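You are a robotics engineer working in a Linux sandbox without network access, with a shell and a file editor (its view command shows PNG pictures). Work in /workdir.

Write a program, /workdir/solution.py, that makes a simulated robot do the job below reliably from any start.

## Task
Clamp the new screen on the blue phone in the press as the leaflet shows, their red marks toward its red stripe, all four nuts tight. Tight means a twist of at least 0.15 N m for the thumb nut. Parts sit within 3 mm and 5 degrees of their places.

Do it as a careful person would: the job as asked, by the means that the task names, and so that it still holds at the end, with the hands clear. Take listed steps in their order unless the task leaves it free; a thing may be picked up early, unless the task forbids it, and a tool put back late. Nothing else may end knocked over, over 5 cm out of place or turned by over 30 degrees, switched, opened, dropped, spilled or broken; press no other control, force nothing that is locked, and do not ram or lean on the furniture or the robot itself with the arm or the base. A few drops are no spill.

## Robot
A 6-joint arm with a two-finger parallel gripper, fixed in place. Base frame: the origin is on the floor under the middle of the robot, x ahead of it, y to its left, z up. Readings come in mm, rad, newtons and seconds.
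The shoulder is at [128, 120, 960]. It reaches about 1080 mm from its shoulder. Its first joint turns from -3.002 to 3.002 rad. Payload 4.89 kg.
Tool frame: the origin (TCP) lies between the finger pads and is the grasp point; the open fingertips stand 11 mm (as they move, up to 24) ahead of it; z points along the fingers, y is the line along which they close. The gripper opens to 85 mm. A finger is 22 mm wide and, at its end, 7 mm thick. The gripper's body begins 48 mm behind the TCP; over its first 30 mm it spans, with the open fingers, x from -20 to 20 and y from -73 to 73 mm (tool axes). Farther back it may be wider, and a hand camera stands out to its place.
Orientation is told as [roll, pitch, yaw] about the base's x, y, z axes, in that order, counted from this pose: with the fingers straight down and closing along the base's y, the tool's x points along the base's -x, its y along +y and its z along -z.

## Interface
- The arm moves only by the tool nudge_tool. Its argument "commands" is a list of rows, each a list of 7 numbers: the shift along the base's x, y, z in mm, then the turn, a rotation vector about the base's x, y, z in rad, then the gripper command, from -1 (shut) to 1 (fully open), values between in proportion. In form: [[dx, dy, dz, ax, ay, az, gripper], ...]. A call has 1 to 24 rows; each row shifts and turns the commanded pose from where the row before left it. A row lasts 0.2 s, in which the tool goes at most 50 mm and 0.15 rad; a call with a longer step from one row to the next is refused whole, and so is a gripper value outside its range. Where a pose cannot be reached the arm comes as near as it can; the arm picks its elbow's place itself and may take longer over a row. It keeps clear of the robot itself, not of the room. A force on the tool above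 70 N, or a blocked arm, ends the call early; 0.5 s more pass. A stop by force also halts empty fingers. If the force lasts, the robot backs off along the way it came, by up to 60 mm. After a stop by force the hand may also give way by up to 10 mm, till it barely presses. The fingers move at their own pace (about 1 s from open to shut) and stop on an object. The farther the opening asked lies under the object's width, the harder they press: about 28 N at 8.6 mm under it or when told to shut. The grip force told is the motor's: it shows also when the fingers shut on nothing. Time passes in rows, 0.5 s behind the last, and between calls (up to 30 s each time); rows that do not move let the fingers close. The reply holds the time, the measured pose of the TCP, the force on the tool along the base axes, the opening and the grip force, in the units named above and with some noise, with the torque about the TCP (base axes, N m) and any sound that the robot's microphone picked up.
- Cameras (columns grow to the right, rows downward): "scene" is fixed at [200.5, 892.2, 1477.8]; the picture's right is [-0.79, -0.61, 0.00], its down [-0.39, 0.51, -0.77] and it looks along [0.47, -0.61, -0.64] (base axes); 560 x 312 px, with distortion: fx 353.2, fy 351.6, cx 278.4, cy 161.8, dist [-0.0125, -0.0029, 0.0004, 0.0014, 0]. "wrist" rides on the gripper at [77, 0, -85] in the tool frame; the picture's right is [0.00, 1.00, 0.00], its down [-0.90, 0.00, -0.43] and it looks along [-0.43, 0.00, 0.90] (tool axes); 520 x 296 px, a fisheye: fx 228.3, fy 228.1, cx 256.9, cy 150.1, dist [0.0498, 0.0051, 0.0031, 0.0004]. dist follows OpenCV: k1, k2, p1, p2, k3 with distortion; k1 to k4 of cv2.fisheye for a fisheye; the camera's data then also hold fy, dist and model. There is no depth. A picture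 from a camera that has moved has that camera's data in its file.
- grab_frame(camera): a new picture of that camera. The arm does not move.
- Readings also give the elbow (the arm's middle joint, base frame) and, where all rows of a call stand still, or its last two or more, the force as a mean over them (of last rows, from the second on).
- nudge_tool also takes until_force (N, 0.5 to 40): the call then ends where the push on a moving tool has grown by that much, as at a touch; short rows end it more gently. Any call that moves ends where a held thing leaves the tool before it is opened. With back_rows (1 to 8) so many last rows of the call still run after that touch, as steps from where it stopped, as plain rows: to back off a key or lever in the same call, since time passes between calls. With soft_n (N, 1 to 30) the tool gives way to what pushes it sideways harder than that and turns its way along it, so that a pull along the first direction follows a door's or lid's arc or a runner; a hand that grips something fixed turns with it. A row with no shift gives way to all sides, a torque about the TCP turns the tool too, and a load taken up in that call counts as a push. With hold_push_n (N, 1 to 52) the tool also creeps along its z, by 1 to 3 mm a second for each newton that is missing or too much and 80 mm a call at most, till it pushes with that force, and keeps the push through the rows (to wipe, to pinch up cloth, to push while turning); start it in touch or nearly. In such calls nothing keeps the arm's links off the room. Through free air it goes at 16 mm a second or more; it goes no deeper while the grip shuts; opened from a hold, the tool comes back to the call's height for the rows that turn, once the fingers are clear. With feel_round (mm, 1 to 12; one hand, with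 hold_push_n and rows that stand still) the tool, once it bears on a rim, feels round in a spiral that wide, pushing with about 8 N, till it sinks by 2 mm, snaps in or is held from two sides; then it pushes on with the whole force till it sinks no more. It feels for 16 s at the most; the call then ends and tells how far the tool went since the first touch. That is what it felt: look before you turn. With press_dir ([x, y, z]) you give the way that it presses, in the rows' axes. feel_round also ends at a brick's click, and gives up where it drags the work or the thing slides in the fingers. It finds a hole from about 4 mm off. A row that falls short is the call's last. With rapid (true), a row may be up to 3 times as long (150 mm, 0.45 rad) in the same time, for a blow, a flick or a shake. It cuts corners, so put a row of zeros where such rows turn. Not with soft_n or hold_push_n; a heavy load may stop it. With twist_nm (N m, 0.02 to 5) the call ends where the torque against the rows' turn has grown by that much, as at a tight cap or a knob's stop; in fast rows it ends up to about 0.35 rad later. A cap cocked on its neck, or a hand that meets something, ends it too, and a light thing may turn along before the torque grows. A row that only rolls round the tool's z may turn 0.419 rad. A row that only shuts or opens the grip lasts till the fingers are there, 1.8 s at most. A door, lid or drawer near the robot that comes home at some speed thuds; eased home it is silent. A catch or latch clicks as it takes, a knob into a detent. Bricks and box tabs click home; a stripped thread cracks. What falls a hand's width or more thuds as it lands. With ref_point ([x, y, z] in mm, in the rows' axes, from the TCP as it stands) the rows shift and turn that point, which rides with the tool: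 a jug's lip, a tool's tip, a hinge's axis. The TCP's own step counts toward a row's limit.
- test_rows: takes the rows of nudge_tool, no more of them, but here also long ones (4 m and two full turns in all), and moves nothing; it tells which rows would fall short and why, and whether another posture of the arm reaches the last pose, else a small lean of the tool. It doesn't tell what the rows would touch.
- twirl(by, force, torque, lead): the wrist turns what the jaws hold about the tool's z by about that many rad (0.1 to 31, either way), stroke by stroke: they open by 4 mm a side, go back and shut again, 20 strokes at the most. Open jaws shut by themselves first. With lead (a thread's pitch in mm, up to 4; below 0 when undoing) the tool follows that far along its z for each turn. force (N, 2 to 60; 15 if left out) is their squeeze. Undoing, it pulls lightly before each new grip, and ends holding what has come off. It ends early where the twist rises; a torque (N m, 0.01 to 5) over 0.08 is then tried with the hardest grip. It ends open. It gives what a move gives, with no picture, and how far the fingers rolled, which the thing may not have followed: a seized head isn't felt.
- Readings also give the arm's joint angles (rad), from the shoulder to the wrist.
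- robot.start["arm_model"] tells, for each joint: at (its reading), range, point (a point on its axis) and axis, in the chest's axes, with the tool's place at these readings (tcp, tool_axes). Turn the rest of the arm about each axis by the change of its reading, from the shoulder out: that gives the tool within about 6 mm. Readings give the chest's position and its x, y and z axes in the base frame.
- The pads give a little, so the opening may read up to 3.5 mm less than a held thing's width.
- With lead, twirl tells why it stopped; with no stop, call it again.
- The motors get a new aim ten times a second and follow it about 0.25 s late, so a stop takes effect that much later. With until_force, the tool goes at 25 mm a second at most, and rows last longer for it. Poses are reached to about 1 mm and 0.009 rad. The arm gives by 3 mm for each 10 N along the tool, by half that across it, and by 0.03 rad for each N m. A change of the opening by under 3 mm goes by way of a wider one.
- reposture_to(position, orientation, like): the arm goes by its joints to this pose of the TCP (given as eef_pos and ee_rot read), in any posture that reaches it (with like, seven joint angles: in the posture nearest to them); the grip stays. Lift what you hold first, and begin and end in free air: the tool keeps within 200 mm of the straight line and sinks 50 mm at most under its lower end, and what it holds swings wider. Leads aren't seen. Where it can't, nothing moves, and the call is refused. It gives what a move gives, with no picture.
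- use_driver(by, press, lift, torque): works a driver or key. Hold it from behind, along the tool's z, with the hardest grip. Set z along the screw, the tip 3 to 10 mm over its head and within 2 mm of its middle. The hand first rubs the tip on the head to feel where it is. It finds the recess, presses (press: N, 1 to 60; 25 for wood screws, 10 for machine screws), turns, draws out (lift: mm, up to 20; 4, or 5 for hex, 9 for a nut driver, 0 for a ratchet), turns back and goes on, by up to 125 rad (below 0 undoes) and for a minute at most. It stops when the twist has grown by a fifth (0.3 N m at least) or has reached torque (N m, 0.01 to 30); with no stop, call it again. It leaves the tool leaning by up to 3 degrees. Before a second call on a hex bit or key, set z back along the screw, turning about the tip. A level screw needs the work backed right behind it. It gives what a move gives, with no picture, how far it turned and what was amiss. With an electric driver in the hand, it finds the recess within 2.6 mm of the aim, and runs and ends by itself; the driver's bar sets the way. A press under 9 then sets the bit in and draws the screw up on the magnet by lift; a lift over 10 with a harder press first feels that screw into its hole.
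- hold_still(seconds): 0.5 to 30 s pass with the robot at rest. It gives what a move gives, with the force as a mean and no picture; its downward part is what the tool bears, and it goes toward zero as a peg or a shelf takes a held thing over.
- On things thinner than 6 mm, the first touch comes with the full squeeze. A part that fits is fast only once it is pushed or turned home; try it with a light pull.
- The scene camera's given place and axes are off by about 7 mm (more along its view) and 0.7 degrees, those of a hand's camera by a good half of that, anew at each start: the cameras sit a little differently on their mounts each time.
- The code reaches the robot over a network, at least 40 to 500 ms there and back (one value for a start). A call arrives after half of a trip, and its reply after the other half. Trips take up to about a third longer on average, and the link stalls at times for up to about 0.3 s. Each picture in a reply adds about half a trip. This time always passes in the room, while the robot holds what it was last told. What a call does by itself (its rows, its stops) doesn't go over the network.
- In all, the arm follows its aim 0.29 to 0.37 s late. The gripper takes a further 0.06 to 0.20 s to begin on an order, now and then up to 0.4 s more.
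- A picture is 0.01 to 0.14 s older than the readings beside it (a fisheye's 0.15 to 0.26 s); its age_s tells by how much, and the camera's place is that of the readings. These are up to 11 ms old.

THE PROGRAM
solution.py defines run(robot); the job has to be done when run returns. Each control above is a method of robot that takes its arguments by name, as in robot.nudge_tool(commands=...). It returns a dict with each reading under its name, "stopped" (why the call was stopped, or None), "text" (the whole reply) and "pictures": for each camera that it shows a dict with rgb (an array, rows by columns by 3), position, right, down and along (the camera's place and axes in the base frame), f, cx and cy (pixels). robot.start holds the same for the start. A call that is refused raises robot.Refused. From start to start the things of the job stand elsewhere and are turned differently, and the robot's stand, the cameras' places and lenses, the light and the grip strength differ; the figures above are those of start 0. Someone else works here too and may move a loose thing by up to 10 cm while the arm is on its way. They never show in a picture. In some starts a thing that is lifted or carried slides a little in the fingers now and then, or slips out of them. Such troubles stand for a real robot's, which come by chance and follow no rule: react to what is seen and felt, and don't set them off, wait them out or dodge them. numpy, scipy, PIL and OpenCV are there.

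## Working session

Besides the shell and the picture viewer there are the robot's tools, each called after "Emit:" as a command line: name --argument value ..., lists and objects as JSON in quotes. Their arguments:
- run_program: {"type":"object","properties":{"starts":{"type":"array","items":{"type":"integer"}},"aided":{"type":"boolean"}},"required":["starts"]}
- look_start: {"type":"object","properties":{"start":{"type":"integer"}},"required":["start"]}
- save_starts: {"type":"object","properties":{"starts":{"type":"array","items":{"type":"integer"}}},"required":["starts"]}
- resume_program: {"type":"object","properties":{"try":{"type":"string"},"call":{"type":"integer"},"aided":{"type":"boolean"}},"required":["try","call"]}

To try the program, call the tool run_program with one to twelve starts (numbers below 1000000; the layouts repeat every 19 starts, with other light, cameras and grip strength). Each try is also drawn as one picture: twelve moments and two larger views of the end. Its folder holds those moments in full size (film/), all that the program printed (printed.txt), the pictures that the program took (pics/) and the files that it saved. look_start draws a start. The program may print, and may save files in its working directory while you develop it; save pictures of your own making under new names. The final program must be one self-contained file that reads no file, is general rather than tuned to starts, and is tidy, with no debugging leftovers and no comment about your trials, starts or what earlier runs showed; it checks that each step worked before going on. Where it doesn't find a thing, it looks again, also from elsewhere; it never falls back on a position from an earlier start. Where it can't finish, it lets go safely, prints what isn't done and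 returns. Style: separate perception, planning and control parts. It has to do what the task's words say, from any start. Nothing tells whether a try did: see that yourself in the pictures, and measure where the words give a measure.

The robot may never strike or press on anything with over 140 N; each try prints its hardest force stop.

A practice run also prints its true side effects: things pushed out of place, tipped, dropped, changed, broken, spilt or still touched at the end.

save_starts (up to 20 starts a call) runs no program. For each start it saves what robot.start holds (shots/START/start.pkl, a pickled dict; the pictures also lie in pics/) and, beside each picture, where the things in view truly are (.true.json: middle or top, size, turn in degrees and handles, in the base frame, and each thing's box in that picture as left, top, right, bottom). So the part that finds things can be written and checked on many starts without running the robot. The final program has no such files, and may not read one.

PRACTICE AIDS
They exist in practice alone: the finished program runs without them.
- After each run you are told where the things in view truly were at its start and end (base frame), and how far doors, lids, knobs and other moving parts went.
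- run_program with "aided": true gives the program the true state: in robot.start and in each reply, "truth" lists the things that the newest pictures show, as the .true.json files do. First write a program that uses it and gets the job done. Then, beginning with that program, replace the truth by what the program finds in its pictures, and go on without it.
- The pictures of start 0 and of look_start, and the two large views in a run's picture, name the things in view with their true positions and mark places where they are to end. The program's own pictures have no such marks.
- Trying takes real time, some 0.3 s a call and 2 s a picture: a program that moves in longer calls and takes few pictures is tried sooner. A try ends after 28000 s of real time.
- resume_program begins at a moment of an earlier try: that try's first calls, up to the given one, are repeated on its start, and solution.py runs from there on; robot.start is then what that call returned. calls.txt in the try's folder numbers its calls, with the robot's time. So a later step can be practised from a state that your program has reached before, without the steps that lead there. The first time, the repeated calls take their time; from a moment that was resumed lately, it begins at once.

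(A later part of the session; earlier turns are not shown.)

```bash
cd /workdir && cat src/c_view.py src/d_search.py
```

```text
# ======================================================================================
# Perception: cameras and edge fitting
# ======================================================================================


class View:
    """One picture with its camera. A hand camera's view also knows what the fingers hide."""

    def __init__(self, picture, hand=None, gap=None):
        self.rgb = picture["rgb"].astype(np.float32)
        self.focal = np.array([picture["f"], picture.get("fy", picture["f"])])
        self.centre = np.array([picture["cx"], picture["cy"]])
        self.dist = np.array(picture.get("dist", np.zeros(5)), float)
        self.fisheye = picture.get("model") == "fisheye"
        axes = np.array([picture["right"], picture["down"], picture["along"]]).T
        self.told = np.eye(4)
        self.told[:3, :3] = Rotation.from_matrix(axes).as_matrix()
        self.told[:3, 3] = picture["position"]
        self.hand, self.gap = hand, gap
        self.set_mount(np.zeros(6))

    def set_mount(self, mount):
        """Correct the told camera pose by the camera's offset on its mount."""
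        self.pose = self.told @ twist(mount)
        self.clear = np.zeros(self.rgb.shape[:2], np.uint8)
        self.clear[3:-3, 3:-3] = 1
        if self.hand is None:
            return
        self.clear &= cv2.circle(np.zeros_like(self.clear), self.centre.astype(int), int(1.1 * self.focal[0]), 1, -1)
        hidden = np.zeros_like(self.clear)
        for solid in finger_solids(self.gap) + [PALM]:
            pixels = self.project(transform(self.hand, fill_in(solid, 20)))
            cv2.fillConvexPoly(hidden, cv2.convexHull(np.round(pixels).astype(np.int32)), 1)
        margin = 5 if np.any(mount) else 25
        self.clear[cv2.dilate(hidden, np.ones((margin, margin), np.uint8)) > 0] = 0

    def project(self, points):
        local = (np.asarray(points, float) - place_of(self.pose)) @ self.pose[:3, :3]
        k = self.dist
        if self.fisheye:
            radius = np.hypot(local[..., 0], local[..., 1]) + 1e-9
            angle = np.arctan2(radius, local[..., 2])
            square = angle * angle
            scale = angle * (1 + square * (k[0] + square * (k[1] + square * (k[2] + square * k[3])))) / radius
            flat = local[..., :2] * scale[..., None]
        else:
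            flat = local[..., :2] / np.maximum(local[..., 2:], 1e-3)
            square = np.minimum((flat ** 2).sum(-1, keepdims=True), 2.0)
            flat = flat * (1 + square * (k[0] + square * k[1]))
        return flat * self.focal + self.centre

    def sees(self, pixels):
        """Which of the pixels lie in the picture and aren't hidden by the fingers."""
        cols = np.clip(np.round(pixels[..., 0]), 0, self.clear.shape[1] - 1).astype(int)
        rows = np.clip(np.round(pixels[..., 1]), 0, self.clear.shape[0] - 1).astype(int)
        return self.clear[rows, cols] > 0

    def sample(self, pixels):
        pixels = pixels.astype(np.float32)
        return cv2.remap(self.rgb, pixels[..., 0], pixels[..., 1], cv2.INTER_CUBIC,
                         borderMode=cv2.BORDER_REPLICATE)

    def colours(self, points):
        """Colours at those of the points that are in sight."""
        pixels = self.project(points)
        return self.sample(pixels[None])[0][self.sees(pixels)]


def outline_points(view, kind, pose):
    """Points along a part's outlines as this view sees them.

    Returns, for each edge of the kind, the edge with its points and tangents in the part's frame.
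    """
    to_camera = inverse(view.pose) @ pose

    def flatten(points):
        local = transform(to_camera, points)
        return local[:, :2] / np.maximum(local[:, 2:], 1.0) * view.focal[0]

    hulls = []
    for edge in kind.edges:
        flat = flatten(edge.corners).astype(np.float32)
        order = cv2.convexHull(flat, returnPoints=False).ravel()
        hulls.append((edge.corners[order], flat[order]))
    found = []
    for edge, (corners, flat) in zip(kind.edges, hulls):
        spans = np.roll(corners, -1, axis=0) - corners
        lengths = np.linalg.norm(view.project(transform(pose, corners + spans))
                                 - view.project(transform(pose, corners)), axis=1)
        counts = np.clip((lengths / 2.5).astype(int), 1, 40)
        side = np.repeat(np.arange(len(corners)), counts)
        shares = np.concatenate([(np.arange(count) + 1) / (count + 1) for count in counts])
        points = corners[side] + shares[:, None] * spans[side]
        keep = lengths[side] > 0.3
        for other, (_, around) in zip(kind.edges, hulls):
            if other is not edge and edge.solid and other.solid:
                along = np.roll(around, -1, axis=0) - around
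                along /= np.linalg.norm(along, axis=1, keepdims=True) + 1e-9
                offset = flatten(points)[:, None] - around
                keep &= (along[:, 0] * offset[..., 1] - along[:, 1] * offset[..., 0]).min(1) < 0.05
        tangents = spans[side] / (np.linalg.norm(spans[side], axis=1, keepdims=True) + 1e-9)
        found.append((edge, points[keep], tangents[keep]))
    return found


@dataclass
class Matches:
    """Outline points of one part paired with the edges that one view shows next to them."""
    view: View
    points: np.ndarray
    pixels: np.ndarray
    normals: np.ndarray
    strength: np.ndarray
    edge_index: np.ndarray
    share_seen: float

    def errors(self, pose):
        return ((self.view.project(transform(pose, self.points)) - self.pixels) * self.normals).sum(1)

    def rates(self, pose, pivot):
        """How the errors change as the part shifts along and turns about the pivot's axes."""
        points = transform(pose, self.points)
        moved = self.view.project(points[:, None] + 0.01 * pivot[:3, :3].T) - self.view.project(points)[:, None]
        shift = (moved * self.normals[:, None]).sum(2) / 0.01
        return np.c_[shift, np.cross(transform(inverse(pivot), points), shift)]


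def match_edges(view, kind, pose, reach):
    """Search up to reach pixels across a part's outlines for the edges in the picture."""
    step = 0.25
    offsets = np.arange(-reach - 2, reach + 2 + step / 2, step)
    nearness = np.exp(-0.5 * (offsets / (1.2 * reach)) ** 2) * (np.abs(offsets) <= reach)
    columns, total = [], 0
    for index, (edge, points, tangents) in enumerate(outline_points(view, kind, pose)):
        total += len(points)
        pixels = view.project(transform(pose, points))
        along = view.project(transform(pose, points + 0.1 * tangents)) - pixels
        normals = along[:, ::-1] * [1, -1] / (np.linalg.norm(along, axis=1, keepdims=True) + 1e-9)
        seen = view.sees(pixels) & view.sees(pixels + 2 * normals) & view.sees(pixels - 2 * normals)
        if not seen.any():
            continue
        points, pixels, normals = points[seen], pixels[seen], normals[seen]
        probes = pixels[:, None] + offsets[None, :, None] * normals[:, None]
        profiles = view.sample(probes) @ np.array(edge.mixes, np.float32).T
        slopes = gaussian_filter1d(profiles, 0.7 / step, axis=1, order=1, mode="nearest") / step
        response = -edge.sign * slopes[..., 0] if edge.sign else np.linalg.norm(slopes, axis=2)
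        peaks = (response >= np.roll(response, 1, 1)) & (response >= np.roll(response, -1, 1))
        score = np.maximum(response, 0) * peaks * nearness * view.sees(probes)
        best = np.clip(score.argmax(1), 1, len(offsets) - 2)
        rows = np.arange(len(best))
        before, peak, after = (response[rows, best + shift] for shift in (-1, 0, 1))
        shift = np.clip(0.5 * (after - before) / np.maximum(2 * peak - before - after, 1e-6), -1, 1)
        found = pixels + (offsets[best] + shift * step)[:, None] * normals
        columns.append((points, found, normals, peak * (score[rows, best] > 0), np.full(len(best), index)))
    if not columns:
        return None
    joined = [np.concatenate(column) for column in zip(*columns)]
    return Matches(view, *joined, share_seen=len(joined[0]) / total)


@dataclass(eq=False)
class Thing:
    """A part at a pose, with how well the pictures bore that pose out, and its seat once it is mounted."""
    kind: Kind
    pose: np.ndarray
    support: float = 0.0
    share_seen: float = 0.0
    seat: Seat = None


ON_BENCH = (30, 30, 0, 0, 0, 1)
ANY_HEIGHT = (30, 30, 30, 0, 0, 1)
ANY_POSE = (30, 30, 30, 0.3, 0.3, 1)
IN_FINGERS = (2, 0.5, 1, 0, 0.05, 0.02)
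MOUNT_SPREAD = (5, 5, 9, 0.01, 0.01, 0.01)
BLUR_SPREAD = 0.3
WEAKEST_EDGE = 2.5
FAIR_SUPPORT = 0.6


def fit(things, views, spread=ON_BENCH, reaches=(6, 3, 2), axes=None, mount=None):
    """Move the things until their outlines lie on the edges in the views.

    spread tells how far a thing may be off along and about each of its axes (or the given
    axes); 0 fixes that freedom. With mount, the camera's offset is fitted too, and returned.
    Each thing's seventh unknown is the amount by which blur swells its outline.
    """
    first = [thing.pose for thing in things]
    pivots = [pose if axes is None else at_place(axes, place_of(pose)) for pose in first]
    scale = np.concatenate([(*spread[:5], spread[5] * bool(thing.kind.period), BLUR_SPREAD) for thing in things]
                           + [np.multiply(MOUNT_SPREAD, mount is not None)])
    state = np.r_[np.zeros(7 * len(things)), np.zeros(6) if mount is None else mount]
    free = scale > 0
    pairs = []
    for reach in reaches:
        pairs = [(index, match) for index, thing in enumerate(things) for view in views
                 if (match := match_edges(view, thing.kind, thing.pose, reach))]
        for slack in np.linspace(reach / 2, max(0.35, reach / 6), 5):
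            normal = np.diag(0.25 / np.where(free, scale, 1) ** 2)
            pull = normal @ state
            for index, match in pairs:
                own = slice(7 * index, 7 * index + 7)
                pose = things[index].pose
                errors = match.errors(pose) + state[own][6]
                rates = np.zeros((len(errors), len(state)))
                rates[:, own] = np.c_[match.rates(pose, at_place(pivots[index], place_of(pose))), np.ones(len(errors))]
                if mount is not None:
                    rates[:, -6:] = -match.rates(pose, match.view.pose)
                weights = np.clip(match.strength / 10, 0, 1) ** 2 * (match.strength > WEAKEST_EDGE)
                weighted = rates.T * weights / (1 + (errors / slack) ** 2)
                normal, pull = normal + weighted @ rates, pull + weighted @ errors
            state[free] -= np.linalg.solve(normal[np.ix_(free, free)], pull[free])
            for index, thing in enumerate(things):
                change = twist(state[7 * index:7 * index + 6])
                thing.pose = pivots[index] @ change @ inverse(pivots[index]) @ first[index]
            for view in views if mount is not None else ():
                view.set_mount(state[-6:])
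    for index, thing in enumerate(things):
        own = [match for owner, match in pairs if owner == index]
        good = [(np.abs(match.errors(thing.pose) + state[7 * index + 6]) < 1) & (match.strength > WEAKEST_EDGE)
                for match in own]
        thing.support = float(np.concatenate(good).mean()) if own else 0.0
        thing.share_seen = max((match.share_seen for match in own), default=0.0)
    return None if mount is None else state[-6:]


# ======================================================================================
# Perception: searching for the things
# ======================================================================================


def level_grid(low, high, z, cell):
    """Points of a level rectangle, indexed by x and y."""
    xs, ys = np.meshgrid(np.arange(low[0], high[0], cell), np.arange(low[1], high[1], cell), indexing="ij")
    return np.dstack([xs, ys, np.full_like(xs, z)])


def top_view(view, grid):
    """The picture as if it were painted on the grid, and which cells it covers."""
    pixels = view.project(grid)
    ahead = (grid - place_of(view.pose)) @ view.pose[:3, 2] > 0
    return view.sample(pixels), view.sees(pixels) & ahead


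def spot_pad(view, z):
    """Where the yellow pad on its teal mat would be if it lay at this height, or None."""
    cell = 4.0
    grid = level_grid((100, -1100), (1300, 1100), z, cell)
    rgb, seen = top_view(view, grid)
    count, labels = cv2.connectedComponents((is_yellow(rgb) & seen).astype(np.uint8))
    teal, best, best_score = is_teal(rgb) & seen, None, 0.1
    for label in range(1, count):
        blob = labels == label
        size = blob.sum() * cell ** 2 / (PAD.size[0] * PAD.size[1])
        if 0.3 < size < 3:
            around = (cv2.dilate(blob.astype(np.uint8), np.ones((11, 11), np.uint8)) > 0) & ~blob
            score = teal[around].mean() * min(size, 1 / size)
            if score > best_score:
                best, best_score = grid[blob].mean(0), score
    return best


def edge_field(views, grid, mixes, sign):
    """Outward direction and sureness of the edges that the views agree on in the grid's plane.

    The numbers are complex. With sign 0, edges of either sign count and the angles are doubled.
    """
    total, weights = np.zeros(grid.shape[:2], np.complex64), 1e-9
    for view in views:
        rgb, seen = top_view(view, grid)
        planes = cv2.GaussianBlur(rgb, (0, 0), 0.8) @ np.array(mixes, np.float32).T
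        slopes = np.gradient(planes, axis=0) + 1j * np.gradient(planes, axis=1)
        if sign:
            sureness = -sign * slopes[..., 0] / (np.abs(slopes[..., 0]) + WEAKEST_EDGE)
        else:
            sureness = (slopes ** 2).sum(-1) / ((np.abs(slopes) ** 2).sum(-1) + WEAKEST_EDGE ** 2)
        sight = place_of(view.pose) - grid
        weight = np.abs(sight[..., 2]) ** 3 / (sight ** 2).sum(-1) ** 2
        weight *= cv2.erode(seen.astype(np.uint8), np.ones((3, 3)))
        total, weights = total + weight * sureness, weights + weight
    return (total / weights).astype(np.complex64)


def template(kind, spacing):
    """For each edge of a kind: its mixes and sign, and its outline from above in complex numbers.

    A solid's top may be lighter or darker than its sides, so its sign is left open.
    """
    hulls = [cv2.convexHull(edge.corners[:, :2].astype(np.float32))[:, 0] for edge in kind.edges]
    for edge, hull in zip(kind.edges, hulls):
        corners = np.append(hull @ [1, 1j], hull[0] @ [1, 1j])
        run = np.r_[0, np.cumsum(np.abs(np.diff(corners)))]
        stations = np.arange(spacing / 2, run[-1], spacing)
        points = np.interp(stations, run, corners)
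        normals = -1j * np.exp(1j * np.angle(np.diff(corners)))[np.searchsorted(run, stations) - 1]
        outer = np.ones(len(points), bool)
        for other, around in zip(kind.edges, hulls):
            if other is not edge and edge.solid and other.solid:
                outer &= [cv2.pointPolygonTest(around, (point.real, point.imag), True) < -0.1
                          for point in points + normals / 2]
        if outer.any():
            yield (edge.mixes, 0 if edge.solid else edge.sign), points[outer], normals[outer]


def likely_poses(kind, views, low, high, z, count):
    """The poses in a rectangle, with the underside at height z, that match a kind best, with their scores."""
    cell = float(np.clip(kind.size[0] / 45, 1.25, 3))
    margin = 0.6 * kind.size[0]
    top = max(edge.corners[:, 2].max() for edge in kind.edges if edge.corners[:, 2].max() < 17)
    grid = level_grid(np.subtract(low, margin), np.add(high, margin), z + top, cell)
    shape = [cv2.getOptimalDFTSize(size) for size in grid.shape[:2]]
    outlines = list(template(kind, cell / 2))
    shares = np.sqrt([len(points) for _, points, _ in outlines])
    spectra = {key: fft2(edge_field(views, grid, *key), shape) for key in {key for key, _, _ in outlines}}
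    yaws = np.arange(0, kind.period or 1e-3, 3.0 * cell / kind.size[0])
    best, best_yaw = np.full(grid.shape[:2], -1.0), np.zeros(grid.shape[:2])
    for yaw in yaws:
        kernels = {key: np.zeros(shape, np.complex64) for key in spectra}
        for (key, points, normals), share in zip(outlines, shares / shares.sum()):
            cells = np.round(points * np.exp(1j * yaw) / cell)
            np.add.at(kernels[key], (cells.real.astype(int), cells.imag.astype(int)),
                      (normals * np.exp(1j * yaw)) ** (1 if key[1] else 2) * share / len(points))
        score = ifft2(sum(spectra[key] * fft2(kernel).conj() for key, kernel in kernels.items())).real
        score = score[:grid.shape[0], :grid.shape[1]]
        best_yaw[score > best], best = yaw, np.maximum(best, score)
    best[((grid[..., :2] < low) | (grid[..., :2] > high)).any(-1)] = -1
    found = []
    for _ in range(count):
        peak = np.unravel_index(best.argmax(), best.shape)
        found.append((float(best[peak]), frame(*grid[peak][:2], z, best_yaw[peak])))
        best[np.linalg.norm(grid - grid[peak], axis=-1) < 0.8 * kind.size[1]] = -1
    return found


def best_views(views, pose, count=5):
    """The views that show a place from nearest and most nearly from above."""
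    place = place_of(pose)

    def merit(view):
        sight = place_of(view.pose) - place
        return view.sees(view.project(place + box((-9, 9), (-9, 9), (9,)))).mean() * sight[2] / (sight @ sight)

    return sorted((view for view in views if merit(view) > 0), key=merit, reverse=True)[:count]


def find_leaflet(views, press):
    """The foot of the leaflet behind the press: the views agree on its print only in its true plane."""
    def face(foot, half_width, cell):
        sheet = level_grid((15, -half_width), (130, half_width), 0, cell)
        return edge_field(views, transform(foot @ frame(pitch=LEAFLET_LEAN - np.pi / 2), sheet), BRIGHT, 1)

    def agreement(foot):
        return (np.abs(face(foot, 180, 3)) ** 2).mean()

    foot = press @ frame(PRESS.size[0] / 2 + 60, 0, -PRESS.size[2])
    for changes in ([frame(x) for x in range(-60, 100, 4)], [frame(yaw=yaw / 100) for yaw in range(-16, 17, 2)],
                    [frame(x) for x in range(-6, 7)], [frame(yaw=yaw / 200) for yaw in range(-3, 4)]):
        foot = max((foot @ change for change in changes), key=agreement)
    cell, span = 2, round(LEAFLET_SIZE[0] / 2)
    sides = np.abs(face(foot, LEAFLET_SIZE[0] / 2 + 100, cell).imag.mean(0))
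    shifts = np.arange(-100, 100, cell)
    return foot @ frame(y=shifts[np.argmax(sides[:-span] * sides[span:] * np.exp(-0.5 * (shifts / 50) ** 2))])


def sight_line_at(view, point, z):
    """Where the camera's line of sight through a point has the height z."""
    eye = place_of(view.pose)
    return eye + (point - eye) * (z - eye[2]) / (point[2] - eye[2])


def find_press(views, spotter, spot):
    """The press and the pad beside it, given a spot that lay in line with the pad in one view."""
    matches = []
    for z in np.arange(-150, 150, 10) + spot[2]:
        middle = sight_line_at(spotter, spot, z)[:2]
        matches += likely_poses(PAD, views, middle - 60, middle + 60, z, 1)
    pad = max(matches, key=lambda match: match[0])[1]
    score, press = likely_poses(PRESS, views, pad[:2, 3] - 320, pad[:2, 3] + 320, pad[2, 3], 1)[0]
    things = [Thing(PRESS, press), Thing(PAD, pad)]
    fit(things, views, ANY_HEIGHT)
    return things if score > 0.5 and all(has_colour(thing, views) for thing in things) else None


def calibrate(views, landmarks):
    """The hand camera's offset on its mount, from how the landmarks show in views from all sides."""
    return fit(landmarks, views, ANY_HEIGHT, (16, 11, 7, 4, 2, 2), mount=np.zeros(6))


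def has_colour(thing, views):
    """Whether a thing has its kind's colour; glare may spoil it in most of the views."""
    samples = [view.colours(transform(thing.pose, thing.kind.patch)) for view in views]
    votes = [thing.kind.colour_test(np.median(colours, axis=0)) for colours in samples if len(colours)]
    return bool(votes) and np.mean(votes) > 0.3


def measure(kind, pose, views, levels):
    """The thing near a pose. It lies flat on one of the levels unless the views say otherwise."""
    thing = Thing(kind, pose)
    fit([thing], views, ANY_HEIGHT, (5, 3, 2))
    askew = replace(thing)
    fit([askew], views, ANY_POSE, (5, 3, 2))
    if tilt_of(askew.pose) > 0.05 and askew.support > thing.support + 0.08:
        return askew
    level = min(levels, key=lambda z: abs(z - thing.pose[2, 3]))
    if abs(level - thing.pose[2, 3]) < 1.8:
        thing.pose = at_height(thing.pose, level)
        fit([thing], views, ON_BENCH, (2,))
    return thing


def track(thing, view):
    """The thing as a close view shows it, or None if it isn't there."""
    seen = replace(thing)
    fit([seen], [view], ON_BENCH, (6, 3, 2))
    return seen if seen.support > FAIR_SUPPORT and seen.share_seen > 0.3 else None


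def find_in_hand(kind, view, in_hand):
    """A held part's pose in the hand frame, from where it was last; it may have slid or swung."""
    if kind is WASHER:
        kind = replace(kind, edges=[replace(edge, sign=0) for edge in kind.edges])
    tries = []
    for slide, sag, swing in itertools.product((0, 4, -4), (0, -4), (0, 0.12, -0.12)):
        thing = Thing(kind, view.hand @ at_place(frame(pitch=swing) @ in_hand, place_of(in_hand) + [slide, 0, sag]))
        fit([thing], [view], IN_FINGERS, (4, 2), axes=view.hand)
        tries.append((thing.support - (0.06 if tries else 0), thing))
        if tries[0][0] > 0.85:
            break
    best = max(tries, key=lambda entry: entry[0])[1]
    return replace(best, pose=inverse(view.hand) @ best.pose)
```

```bash
cd /workdir && cat src/e_scene.py src/g_plan.py
```

```text
WORK_AREA = (290, 420)


class Scene:
    """What is known of the bench: the press, the leaflet and the parts."""

    def __init__(self, press, leaflet):
        self.press, self.leaflet = press, leaflet
        self.things = []
        self.rests = []

    @property
    def bench(self):
        return self.press[2, 3] - PRESS.size[2]

    @property
    def levels(self):
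        """The bench, and the risers of the mats, which are level with the press's top."""
        return [self.bench, self.press[2, 3]]

    def loose(self, kind):
        return [thing for thing in self.things if thing.kind is kind and thing.seat is None]

    def vacant(self, seats):
        return [seat for seat in seats if all(thing.seat is not seat for thing in self.things)]

    def sits_in(self, thing, seat):
        miss = inverse(self.press @ seat.pose) @ thing.pose
        askew = abs(wrap(yaw_of(miss), thing.kind.period)) if thing.kind.period else 0.0
        return np.linalg.norm(place_of(miss)) < 2.0 and max(askew, tilt_of(miss)) < 0.085

    def could_hold(self, kind, pose):
        """Whether a part could lie here: not on the leaflet, nor in another part."""
        behind, aside, _ = place_of(inverse(self.leaflet) @ pose)
        if behind > 0 and abs(aside) < LEAFLET_SIZE[0] / 2:
            return False
        return not any(apart(thing.pose, pose) < min(kind.size[1], thing.kind.size[1]) / 2
                       and abs(thing.pose[2, 3] - pose[2, 3]) < (15 if thing.seat is None else 1.5)
                       for thing in self.things)

    def search(self, kind, count, views, middle, half, heights):
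        """Add up to so many parts of a kind that the views show within a rectangle."""
        low, high = np.subtract(middle, half), np.add(middle, half)
        found = []
        for z in heights:
            for score, pose in likely_poses(kind, views, low, high, z, count + 8):
                near = best_views(views, pose)
                if score > 0.4 and near and self.could_hold(kind, pose) and has_colour(Thing(kind, pose), near):
                    found.append(measure(kind, pose, near, self.levels))
        for thing in sorted(found, key=lambda thing: -thing.support):
            if count and thing.support > FAIR_SUPPORT + 0.1 and self.could_hold(kind, thing.pose):
                self.things.append(thing)
                count -= 1

    def take_stock(self, views):
        """Find anew all the parts that aren't mounted yet."""
        self.things = [thing for thing in self.things if thing.seat is not None]
        stack = max([thing.pose[2, 3] + thing.kind.size[2] for thing in self.things], default=self.press[2, 3])
        for seats in STEPS:
            kind = seats[0].kind
            usual_first = self.levels if kind in (STOP, BAR, NUT) else self.levels[::-1]
            for half, heights in ((WORK_AREA, usual_first[:1]), (WORK_AREA, usual_first[1:]),
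                                  ((120, 90), np.arange(stack + 5, self.press[2, 3], -8))):
                missing = len(self.vacant(seats)) - len(self.loose(kind))
                if missing:
                    self.search(kind, missing, views, self.press[:2, 3], half, heights)
        if not self.rests:
            self.rests = [replace(thing) for thing in self.things]


# ======================================================================================
# Planning
# ======================================================================================

PLAY = 9.0
HOVER = 45.0
LEAST_CLEARANCE = 1.2
GOOD_CLEARANCE = 6.0
TRAVEL_CLEARANCE = 10.0
PUT_ASIDE_COST = 150.0
IMPOSSIBLE = 1e4


class Reach:
    """Which hand poses the arm reaches, from the lengths of its links."""

    def __init__(self, start):
        model = start["arm_model"]
        base, shoulder, _, elbow, wrist, bend, flange = np.array(model["point"])
        lateral = np.array(model["axis"][1])
        self.base = base + start["chest position"]
        self.length = sum(np.linalg.norm(np.cross(link, lateral)) for link in (elbow - shoulder, wrist - elbow))
        self.offset = (bend - base) @ lateral
        self.wrist_link = (bend - flange) @ model["axis"][5]
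        self.hand_length = (model["tcp"] - bend) @ model["axis"][6]
        self.wrist_range = model["range"][6][1]

    def wrist_centre(self, hand):
        return transform(hand, (0, 0, self.hand_length)) - self.base

    def bearing(self, hand):
        """The angle of the first joint."""
        centre = self.wrist_centre(hand)
        return np.arctan2(centre[1], centre[0]) - np.arcsin(self.offset / np.linalg.norm(centre[:2]))

    def wound_yaw(self, hand):
        """The hand's yaw, counted the way that the last joint has to turn."""
        return self.bearing(hand) + wrap(yaw_of(hand) - self.bearing(hand))

    def covers(self, hand):
        bearing = self.bearing(hand)
        lateral = np.array([-np.sin(bearing), np.cos(bearing), 0])
        outward = np.cross(lateral, hand[:3, 2])
        outward /= np.linalg.norm(outward)
        stretch = np.linalg.norm(self.wrist_centre(hand) - self.offset * lateral - self.wrist_link * outward)
        return stretch < self.length - 12 and abs(wrap(yaw_of(hand) - bearing)) < self.wrist_range - 0.15

    def pulled_in(self, hand):
        """The pose, moved toward the robot as far as is needed to reach it."""
        inward = (self.base - place_of(hand)) * [1, 1, 0]
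        poses = (frame(*share * inward) @ hand for share in np.arange(0, 0.5, 0.01))
        return next((pose for pose in poses if self.covers(pose)), hand)

    def between(self, start, end, step, turn_step=0.12):
        """Evenly spaced poses from one pose to another."""
        ends = np.array([[*place_of(pose), self.wound_yaw(pose),
                          *Rotation.from_matrix(pose[:3, :3]).as_euler("xyz")[1::-1]] for pose in (start, end)])
        change = ends[1] - ends[0]
        count = int(np.ceil(max(np.linalg.norm(change[:3]) / step, np.abs(change[3:]).sum() / turn_step, 1)))
        return [frame(*values) for values in np.linspace(*ends, count + 1)]


class Block:
    """A box that stands on a pose's origin."""

    def __init__(self, pose, size):
        self.half = np.array(size) / 2
        self.to_own = inverse(pose @ frame(z=self.half[2]))
        self.top = transform(pose, prism(rectangle(*size[:2]), size[2]))[:, 2].max()

    def distances(self, points):
        outside = np.abs(transform(self.to_own, points)) - self.half
        return np.linalg.norm(np.maximum(outside, 0), axis=-1) + np.minimum(outside.max(-1), 0)


def obstacles(scene, without=None):
    """Blocks for all that stands on the bench. The leaflet's block has a margin and runs on behind the mat."""
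    width, height = LEAFLET_SIZE
    leaning = scene.leaflet @ frame(pitch=LEAFLET_LEAN) @ frame(100 - 4, width / 2 - 5, -80)
    return [Block(leaning, (200, 2 * width, height + 85)),
            Block(scene.press @ frame(z=-PRESS.size[2]), PRESS.size),
            *(Block(scene.press @ peg, PEG_SIZE) for peg in PEGS),
            *(Block(scene.press @ frame(x, y), STUD_SIZE) for x, y in STUDS),
            *(Block(thing.pose, thing.kind.size) for thing in scene.things if thing is not without)]


@lru_cache
def hand_points(*gaps):
    """Points that outline the hand with its fingers at each of these gaps."""
    points = np.vstack([fill_in(solid, 4) for gap in gaps for solid in finger_solids(gap)]
                       + [fill_in(solid, 10) for solid in UPPER_HAND + [PALM]])
    return points[np.unique(np.round(points / 3), axis=0, return_index=True)[1]]


def part_points(kind):
    return fill_in(prism(rectangle(*kind.size[:2]), 0, kind.size[2]), 5)


def clearance(hand, points, blocks, enough=25.0):
    """The least distance from points that ride with the hand to the blocks."""
    points = transform(hand, points)
    least = enough
    for block in blocks:
        if block.distances(place_of(hand)) < 140:
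            low = points[points[:, 2] < block.top + least]
            least = block.distances(low).min(initial=least)
    return least


def clearance_cost(hand, kind, underside, blocks):
    """The cost of closing or opening the fingers round a part here; what lies under the part doesn't count."""
    width = kind.size[1]
    room = clearance(hand, hand_points(width, width + PLAY), [block for block in blocks if block.top > underside + 1])
    return IMPOSSIBLE if room < LEAST_CLEARANCE else 3 * max(GOOD_CLEARANCE - room, 0)


@dataclass
class Grasp:
    """The hand's pose in a part's frame, and the part's pose in the hand once the pads have squared it."""
    hand: np.ndarray
    in_hand: np.ndarray
    cost: float


def overhang(kind, in_hand):
    """How far the fingertips reach below a held part."""
    half = kind.size[1] / 2
    tips = box((-11, 11), (-half - 7, half + 7), (-fingertip(2 * half),))
    return -transform(inverse(in_hand), tips)[:, 2].min()


@lru_cache
def grasps_of(kind):
    """All the ways to hold a kind of part, the plainest first."""
    turns = {STOP: 4, WASHER: 24, NUT: 24}.get(kind, 2)
    width, grasps = kind.size[1], []
    for turn, tip, shift, pitch, roll in itertools.product(
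            np.arange(turns) * FULL_TURN / turns, kind.tips, kind.shifts,
            (0, 7, -7, 13, -13, 19, -19, 25, -25, 31, -31), (0, 5, -5, 9, -9, 13, -13) if kind is BAR else (0,)):
        cost = abs(pitch) + 2.5 * abs(roll) + abs(shift) + 3 * (tip - kind.tips[0])
        pitch, roll = np.radians([pitch, roll])
        if kind is STOP:
            shift += STOP_HOLE * (np.cos(turn) + np.sin(turn))
        height = tip + 11 * abs(np.sin(pitch)) + ((width + PLAY) / 2 + 7) * abs(np.sin(roll))
        at_tips = frame(yaw=turn) @ frame(shift, 0, height, 0, pitch)
        sunk = frame(z=fingertip(width) - width / 2 * abs(np.sin(roll)))
        grasps.append(Grasp(at_tips @ frame(roll=roll) @ frame(z=fingertip(width)), inverse(at_tips @ sunk), cost))
    return sorted(grasps, key=lambda grasp: grasp.cost)


def alike_poses(kind, pose):
    """The poses in which a part looks just as in this one."""
    return [pose @ frame(yaw=turn) for turn in np.arange(0, FULL_TURN - 0.01, kind.period or FULL_TURN / 12)]


class Planner:
    """Chooses parts, grasps, places to let go and ways between them."""

    def __init__(self, scene, reach):
        self.scene, self.reach = scene, reach

    def visit_cost(self, hand, kind, underside, blocks):
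        """The cost of coming down to a hand pose round a part; the camera does best on the robot's side."""
        if not (self.reach.covers(hand) and self.reach.covers(raised(hand, HOVER + 15))):
            return IMPOSSIBLE
        return clearance_cost(hand, kind, underside, blocks) + 1.5 * abs(yaw_of(hand))

    def seating(self, in_hand, seat, blocks=None):
        """The cost and the hand pose of putting a held part in its seat."""
        if seat.kind is NUT and (tilt_of(in_hand) > 0.07 or np.linalg.norm(in_hand[:2, 3]) > 1.6):
            return IMPOSSIBLE, None
        goal = self.scene.press @ seat.pose
        blocks = blocks or obstacles(self.scene)
        hands = [pose @ inverse(in_hand) for pose in alike_poses(seat.kind, goal)]
        best = IMPOSSIBLE, None
        for hand in sorted(hands, key=lambda hand: abs(yaw_of(hand))):
            if 1.5 * abs(yaw_of(hand)) < best[0]:
                cost = self.visit_cost(hand, seat.kind, goal[2, 3], blocks)
                best = (cost, hand) if cost < best[0] else best
        return best

    def best_grasps(self, thing, seats):
        """For each seat the cheapest grasp with its cost, and whether the part can go straight there."""
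        blocks = obstacles(self.scene, without=thing)
        best = [(IMPOSSIBLE, None, False)] * len(seats)
        for grasp in grasps_of(thing.kind):
            if grasp.cost >= max(entry[0] for entry in best):
                break
            if overhang(thing.kind, grasp.in_hand) > thing.pose[2, 3] - self.scene.bench + 0.1:
                continue
            picking = grasp.cost + self.visit_cost(thing.pose @ grasp.hand, thing.kind, thing.pose[2, 3], blocks)
            for index, seat in enumerate(seats):
                if picking < best[index][0]:
                    seating = self.seating(grasp.in_hand, seat, blocks)[0]
                    if picking + min(seating, PUT_ASIDE_COST) < best[index][0]:
                        best[index] = picking + min(seating, PUT_ASIDE_COST), grasp, seating < IMPOSSIBLE
        return best

    def next_move(self, things, seats):
        """The part to take next with its grasp and its seat, or None if none can be taken."""
        options = [self.best_grasps(thing, seats) for thing in things]
        pairs = zip(*linear_sum_assignment([[entry[0] for entry in row] for row in options]))
        row, column = min(pairs, key=lambda pair: options[pair[0]][pair[1]][0])
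        grasp = options[row][column][1]
        return grasp and (things[row], grasp, seats[column])

    def free_places(self, kind):
        """Poses where a part can lie, on risers if it came from some, those near the robot first."""
        rests = self.scene.rests
        risers = [rest.pose for rest in rests if rest.kind.size[:2] == kind.size[:2]
                  and abs(rest.pose[2, 3] - self.scene.press[2, 3]) < 1]
        on_bench = np.array([rest.pose[:2, 3] for rest in rests if abs(rest.pose[2, 3] - self.scene.bench) < 1]
                            + [self.scene.press[:2, 3]], np.float32)
        area = cv2.convexHull(on_bench)
        mats = [Block(at_height(rest.pose, self.scene.bench), np.add(rest.kind.size, 24))
                for rest in rests if rest.pose[2, 3] > self.scene.bench + 1]
        spots = [frame(*point) for point in level_grid(on_bench.min(0), on_bench.max(0), self.scene.bench, 10).reshape(-1, 3)
                 if cv2.pointPolygonTest(area, point[:2].tolist(), True) > 0]
        spots = [pose @ frame(yaw=yaw) for pose in spots for yaw in (0, np.pi / 2)
                 if clearance(pose @ frame(yaw=yaw), part_points(kind), mats) > 8]
        middle = self.scene.press @ frame(-120, -110)
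        return sorted(risers, key=lambda pose: pose[0, 3]) + sorted(spots, key=lambda pose: apart(pose, middle))

    def putting_aside(self, kind, in_hand):
        """The hand pose that sets a held part down where it can be taken afresh, or None."""
        blocks, points = obstacles(self.scene), part_points(kind)
        places = self.free_places(kind)
        for room in (18, 8):
            for place in places:
                if clearance(place, points, blocks) < room or not self.reach.covers(frame(*place_of(place) + [0, 0, 80])):
                    continue
                turns = alike_poses(kind, place) if kind.period < FULL_TURN else [place, place @ frame(yaw=np.pi)]
                hands = [pose @ inverse(in_hand) for pose in turns]
                cost, hand = min(((self.visit_cost(hand, kind, place[2, 3], blocks), hand) for hand in hands),
                                 key=lambda entry: entry[0])
                if cost < IMPOSSIBLE:
                    return hand
        return None

    def route(self, start, end, points, step):
        """Poses from over the start to over the end, each raised enough to clear all that stands there."""
        blocks = obstacles(self.scene)
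        poses = self.reach.between(start, end, step)
        needs = np.array([next((lift for lift in range(0, 300, 6) if clearance(
            raised(pose, lift), points, blocks, TRAVEL_CLEARANCE) >= TRAVEL_CLEARANCE), 300) for pose in poses])
        index = np.arange(len(poses))
        lifts = (needs - 12 * np.maximum(np.abs(index[:, None] - index) - 1, 0)).max(1)
        lifts = np.minimum(np.maximum.accumulate(lifts), np.maximum.accumulate(lifts[::-1])[::-1])
        return [raised(pose, lift) for pose, lift in zip(poses, lifts)]


def survey_poses(middle, yaw=0.0):
    """Hand poses from which the camera sees the whole work area round a point."""
    spots = [(-100, 230), (10, 170), (10, 0), (-110, 40), (-110, -140), (20, -150), (60, -300), (-100, -310)]
    return [frame(middle[0] + x, middle[1] + y, middle[2] + 190, yaw) for x, y in spots]


def circling_poses(middle):
    """Hand poses from which the camera sees a point closely from many sides."""
    sides = [(-90, 0, 0), (-90, -25, 0), (0, 0, 25), (0, 0, 0), (0, 0, -25), (90, -25, 0), (90, 0, 0), (150, 0, 0)]
    return [frame(*middle, 0, pitch, roll) @ frame(yaw=yaw) @ frame(25, 0, 120) for yaw, pitch, roll in np.radians(sides)]
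```

```bash
cd /workdir && cat src/m_arm.py src/p_job.py
```

```text
# ======================================================================================
# Control: the arm
# ======================================================================================

FAST, CAREFUL, SLOW, CREEP = 40.0, 20.0, 6.0, 2.0
ROWS_PER_CALL = 24


class Setback(Exception):
    """A step didn't work."""


class Arm:
    """Moves to absolute poses through the robot's relative rows, and takes pictures."""

    def __init__(self, robot):
        self.robot, self.reach = robot, Reach(robot.start)
        self.reading = robot.start
        self.aim = self.pose
        self.opening = OPEN
        self.mount = np.zeros(6)

    @property
    def pose(self):
        roll, pitch, yaw = self.reading["ee_rot"]
        return frame(*self.reading["eef_pos"], yaw, pitch, roll)

    @property
    def gap(self):
        return self.reading["finger_gap"]

    def follow(self, poses, **options):
        """Go through the poses, one a row. Returns why the move was stopped, or None."""
        grip = float(np.clip(2 * self.opening / OPEN - 1, -1, 1))
        for first in range(0, len(poses), ROWS_PER_CALL):
            ends = poses[first:first + ROWS_PER_CALL]
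            rows = [[*map(float, place_of(end) - place_of(start)), *map(float, turn_between(start, end)), grip]
                    for start, end in zip([self.aim] + ends, ends)]
            self.reading = self.robot.nudge_tool(commands=rows, **options)
            self.aim = ends[-1]
            if self.reading["stopped"] or np.linalg.norm(place_of(self.aim) - place_of(self.pose)) > 3:
                self.aim = self.pose
            if self.reading["stopped"]:
                return self.reading["stopped"]
        return None

    def move(self, target, step=FAST, **options):
        """Go straight to the target. Returns why the move was stopped, or None."""
        return self.follow(self.reach.between(self.aim, target, step)[1:], **options)

    def reach_to(self, target, step=FAST, **options):
        """Go straight to the target through free air."""
        stop = self.move(target, step, **options)
        if stop:
            raise Setback(stop)

    def settle(self, target, within=0.45, tries=7):
        """Go to the target and correct what the joints' play leaves."""
        self.reach_to(target, SLOW)
        for _ in range(tries):
            miss = place_of(target) - place_of(self.pose)
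            turn = turn_between(self.pose, target)
            if np.linalg.norm(miss[:2]) < within and abs(miss[2]) < 0.6 and np.abs(turn).max() < 0.006:
                break
            self.aim = at_place(twist(np.r_[0, 0, 0, -0.7 * turn]) @ target, place_of(target) - 0.7 * miss)
            self.reach_to(target)

    def set_opening(self, opening):
        self.opening = opening
        self.follow([self.aim])

    def feel_in(self, push):
        """Bear down and feel round until the held part sinks into its guides."""
        self.follow([self.aim] * 4, hold_push_n=push, feel_round=3, press_dir=[0, 0, -1])
        self.aim = self.pose

    def twirl(self, angle, torque):
        """Turn a nut by up to this angle. Tells whether its twist rose."""
        self.reading = self.robot.twirl(by=angle, torque=torque, lead=float(np.copysign(THREAD_PITCH, angle)))
        self.aim, self.opening = self.pose, self.gap
        return "twist" in (self.reading["stopped"] or "")

    def look(self):
        self.reading = self.robot.hold_still(seconds=0.5)
        view = View(self.robot.grab_frame(camera="wrist")["pictures"]["wrist"], self.pose, self.gap)
        view.set_mount(self.mount)
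        return view

    def overview(self):
        return View(self.robot.grab_frame(camera="scene")["pictures"]["scene"])


# ======================================================================================
# Control: the job
# ======================================================================================

SQUEEZE = 9.0
SNUG, TIGHT = 0.07, 0.25
BENCH_GUESS = 750.0
SETBACKS_PER_STEP = 7


class Job:
    """Mounts the parts in the leaflet's order and checks each step."""

    def __init__(self, robot):
        self.arm = Arm(robot)
        self.scene = self.planner = None
        self.held = None
        self.tight = []

    # Looking

    def views_from(self, poses):
        views = []
        for pose in map(self.arm.reach.pulled_in, poses):
            self.arm.reach_to(pose)
            views.append(self.arm.look())
        return views

    def locate_press(self):
        """The press and the pad, roughly. The arm looks from several places until they show."""
        height = max(self.arm.pose[2, 3], 1000)
        for lookout in (at_height(self.arm.pose, height), *(frame(480, y, height) for y in (-300, 100, 400))):
            self.arm.reach_to(self.arm.reach.pulled_in(lookout))
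            for spotter in (self.arm.overview(), self.arm.look()):
                spot = spot_pad(spotter, BENCH_GUESS)
                if spot is not None:
                    views = self.views_from([frame(spot[0] - 150, spot[1] + y, height) for y in (-150, 0, 150)])
                    landmarks = find_press(views, spotter, spot)
                    if landmarks:
                        return landmarks, views
        raise Setback("the press wasn't found")

    def survey(self):
        """Find the press, calibrate the hand camera on it, and find the leaflet and the parts."""
        landmarks, views = self.locate_press()
        press = landmarks[0]
        phone = likely_poses(PHONE, views, press.pose[:2, 3] - 320, press.pose[:2, 3] + 320, press.pose[2, 3], 1)
        landmarks += [Thing(PHONE, pose) for score, pose in phone if score > 0.4]
        middle = place_of(press.pose)
        views += self.views_from(survey_poses(middle) + circling_poses(middle + [0, -50, 0]))
        self.arm.mount = calibrate(views, landmarks)
        if press.support < FAIR_SUPPORT:
            raise Setback("the press couldn't be measured")
        self.scene = Scene(press.pose, find_leaflet(views, press.pose))
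        self.planner = Planner(self.scene, self.arm.reach)
        self.scene.take_stock(views)

    def take_stock(self, attempt):
        """Look over the bench again, from other sides at each attempt."""
        self.rise()
        self.arm.set_opening(OPEN)
        middle = place_of(self.scene.press)
        poses = survey_poses(middle, (0, -1.2, 1.2)[attempt % 3]) + circling_poses(middle)[2:5]
        self.scene.take_stock(self.views_from(poses))

    # Moving

    def rise(self):
        """Draw the hand up out of whatever it is near."""
        arm = self.arm
        top = self.scene.press[2, 3] + 130
        if arm.pose[2, 3] < top:
            arm.move(raised(arm.aim, 12), SLOW)
            arm.move(arm.reach.pulled_in(at_height(arm.aim, top) @ frame(-20)), CAREFUL)

    def check_hold(self):
        if self.held and abs(self.arm.gap - self.held.kind.size[1] + 1) > 3.5:
            name, self.held = self.held.kind.name, None
            raise Setback(f"the {name} isn't in the fingers")

    def travel(self, target):
        """Go over all that stands between the hand and the target."""
        arm = self.arm
        points, step = hand_points(round(arm.gap), round(max(arm.opening, arm.gap))), FAST
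        if self.held:
            points, step = np.vstack([points, transform(self.held.pose, part_points(self.held.kind))]), CAREFUL
        route = self.planner.route(arm.aim, target, points, step)
        for leg in (arm.reach.between(arm.aim, route[0], step), route, arm.reach.between(route[-1], target, step)):
            if not np.allclose(leg[0], leg[-1]):
                stop = arm.follow(leg[1:])
                self.check_hold()
                if stop:
                    raise Setback(stop)

    def lower_round(self, hand):
        """Bring the open fingers down round a part."""
        self.arm.reach_to(raised(hand, 28), CAREFUL)
        self.arm.reach_to(raised(hand, 2), SLOW, until_force=6)
        self.arm.settle(hand, within=0.7)

    # Taking and placing

    def approach(self, thing, grasp):
        """Hover over a part and look at it again. Tells whether it still lies as the plan had it."""
        planned = thing.pose
        self.arm.opening = thing.kind.size[1] + PLAY
        self.travel(raised(planned @ grasp.hand, HOVER))
        seen = track(thing, self.arm.look())
        if not seen:
            raise Setback(f"the {thing.kind.name} isn't where it was")
        thing.pose = seen.pose
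        return apart(thing.pose, planned) < 4

    def pick(self, thing, grasp):
        arm, hand = self.arm, thing.pose @ grasp.hand
        self.lower_round(hand)
        arm.set_opening(thing.kind.size[1] - SQUEEZE)
        self.scene.things.remove(thing)
        self.held = Thing(thing.kind, grasp.in_hand)
        self.check_hold()
        stop = arm.move(raised(hand, 16), SLOW)
        self.check_hold()
        if stop:
            raise Setback(stop)

    def inspect_held(self):
        seen = find_in_hand(self.held.kind, self.arm.look(), self.held.pose)
        self.check_hold()
        if seen.support > FAIR_SUPPORT - 0.1:
            self.held = seen

    def insert(self, seat):
        """Lower the held part into its seat. Tells whether it got there."""
        arm = self.arm
        for attempt in range(4):
            hand = self.planner.seating(self.held.pose, seat)[1]
            if hand is None:
                return False
            self.travel(raised(hand, seat.entry + 14))
            self.inspect_held()
            hand = self.planner.seating(self.held.pose, seat)[1]
            if hand is None:
                return False
            arm.settle(raised(hand, seat.entry + 3))
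            arm.move(raised(hand, -3), CREEP, until_force=3)
            self.check_hold()
            if arm.pose[2, 3] - hand[2, 3] > 1.2:
                arm.feel_in(10)
                self.check_hold()
            if arm.pose[2, 3] - hand[2, 3] < max(seat.rest, overhang(seat.kind, self.held.pose)) + 1.2:
                return True
            arm.move(raised(hand, seat.entry + 14), SLOW)
            self.check_hold()
        return False

    def let_go(self):
        """Open the fingers and draw them up. Returns the part as it was left."""
        arm, held, self.held = self.arm, self.held, None
        thing = Thing(held.kind, arm.pose @ held.pose)
        arm.set_opening(held.kind.size[1] + PLAY)
        arm.move(raised(arm.aim, 20), SLOW)
        arm.move(raised(arm.aim, HOVER - 20), CAREFUL)
        return thing

    def put_aside(self):
        """Set the held part down in a free place, or else on whatever is under it."""
        arm = self.arm
        hand = self.planner.putting_aside(self.held.kind, self.held.pose)
        if hand is None:
            hand = at_height(arm.aim, self.scene.bench)
        else:
            self.travel(raised(hand, 20))
        arm.move(raised(hand, -4), CREEP, until_force=3)
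        thing = self.let_go()
        thing = measure(thing.kind, thing.pose, [arm.look()], self.scene.levels)
        self.scene.things.append(thing)

    def mount_one(self, seats):
        """Take a loose part and put it in one of the seats."""
        kind = seats[0].kind
        things = self.scene.loose(kind)
        move = things and self.planner.next_move(things, seats)
        if not move:
            raise Setback(f"no {kind.name} can be taken")
        thing, grasp, seat = move
        if not self.approach(thing, grasp):
            return
        self.pick(thing, grasp)
        if not self.insert(seat):
            self.put_aside()
            return
        if kind is NUT:
            self.turn_nut(SNUG)
        self.let_go()
        placed = Thing(kind, self.scene.press @ seat.pose, seat=seat)
        seen = track(placed, self.arm.look())
        if not (seen and self.scene.sits_in(seen, seat)):
            print("unverified", kind.name)
        self.scene.things.append(placed)

    def fill(self, seats):
        """One step of the leaflet. After a setback the bench is looked over again."""
        setbacks = 0
        for _ in range(2 * len(seats) + SETBACKS_PER_STEP):
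            try:
                if self.scene.vacant(seats):
                    self.mount_one(self.scene.vacant(seats))
            except Setback as setback:
                print(f"Looking again: {setback}")
                self.recover(setbacks)
                setbacks += 1
        if self.scene.vacant(seats):
            raise Setback(f"a {seats[0].kind.name} couldn't be mounted")

    def recover(self, attempt):
        try:
            if self.held:
                self.put_aside()
        except Setback as setback:
            print(f"Not set down: {setback}")
        self.take_stock(attempt)

    # The nuts

    def turn_nut(self, torque):
        if not any(self.arm.twirl(31.0, torque) for _ in range(3)):
            raise Setback("a thumb nut turns without getting tight")

    def tighten(self, seat):
        hand = self.planner.seating(grasps_of(NUT)[0].in_hand, seat)[1]
        self.arm.opening = NUT.size[1] + PLAY
        self.travel(raised(hand, HOVER))
        self.lower_round(hand)
        self.turn_nut(TIGHT)
        self.arm.move(raised(self.arm.aim, HOVER), SLOW)
        self.tight.append(seat)

    # The whole

    def do(self):
        self.survey()
        for seats in STEPS:
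            self.fill(seats)
        for seat in STEPS[-1]:
            self.tighten(seat)

    def withdraw(self):
        if self.held:
            self.put_aside()
        if self.scene:
            self.rise()

    def undone(self):
        vacant = [seat for seats in STEPS for seat in (self.scene.vacant(seats) if self.scene else seats)]
        return ([f"mounting a {seat.kind.name}" for seat in vacant]
                + ["tightening a thumb nut" for seat in STEPS[-1] if seat not in self.tight])


def run(robot):
    job = Job(robot)
    for stage in (job.do, job.withdraw):
        try:
            stage()
        except (Setback, robot.Refused) as setback:
            print(f"Stopped: {setback}")
    undone = job.undone()
    print("Not done: " + ", ".join(undone) if undone else "The screen is clamped and all four nuts are tight.")
```

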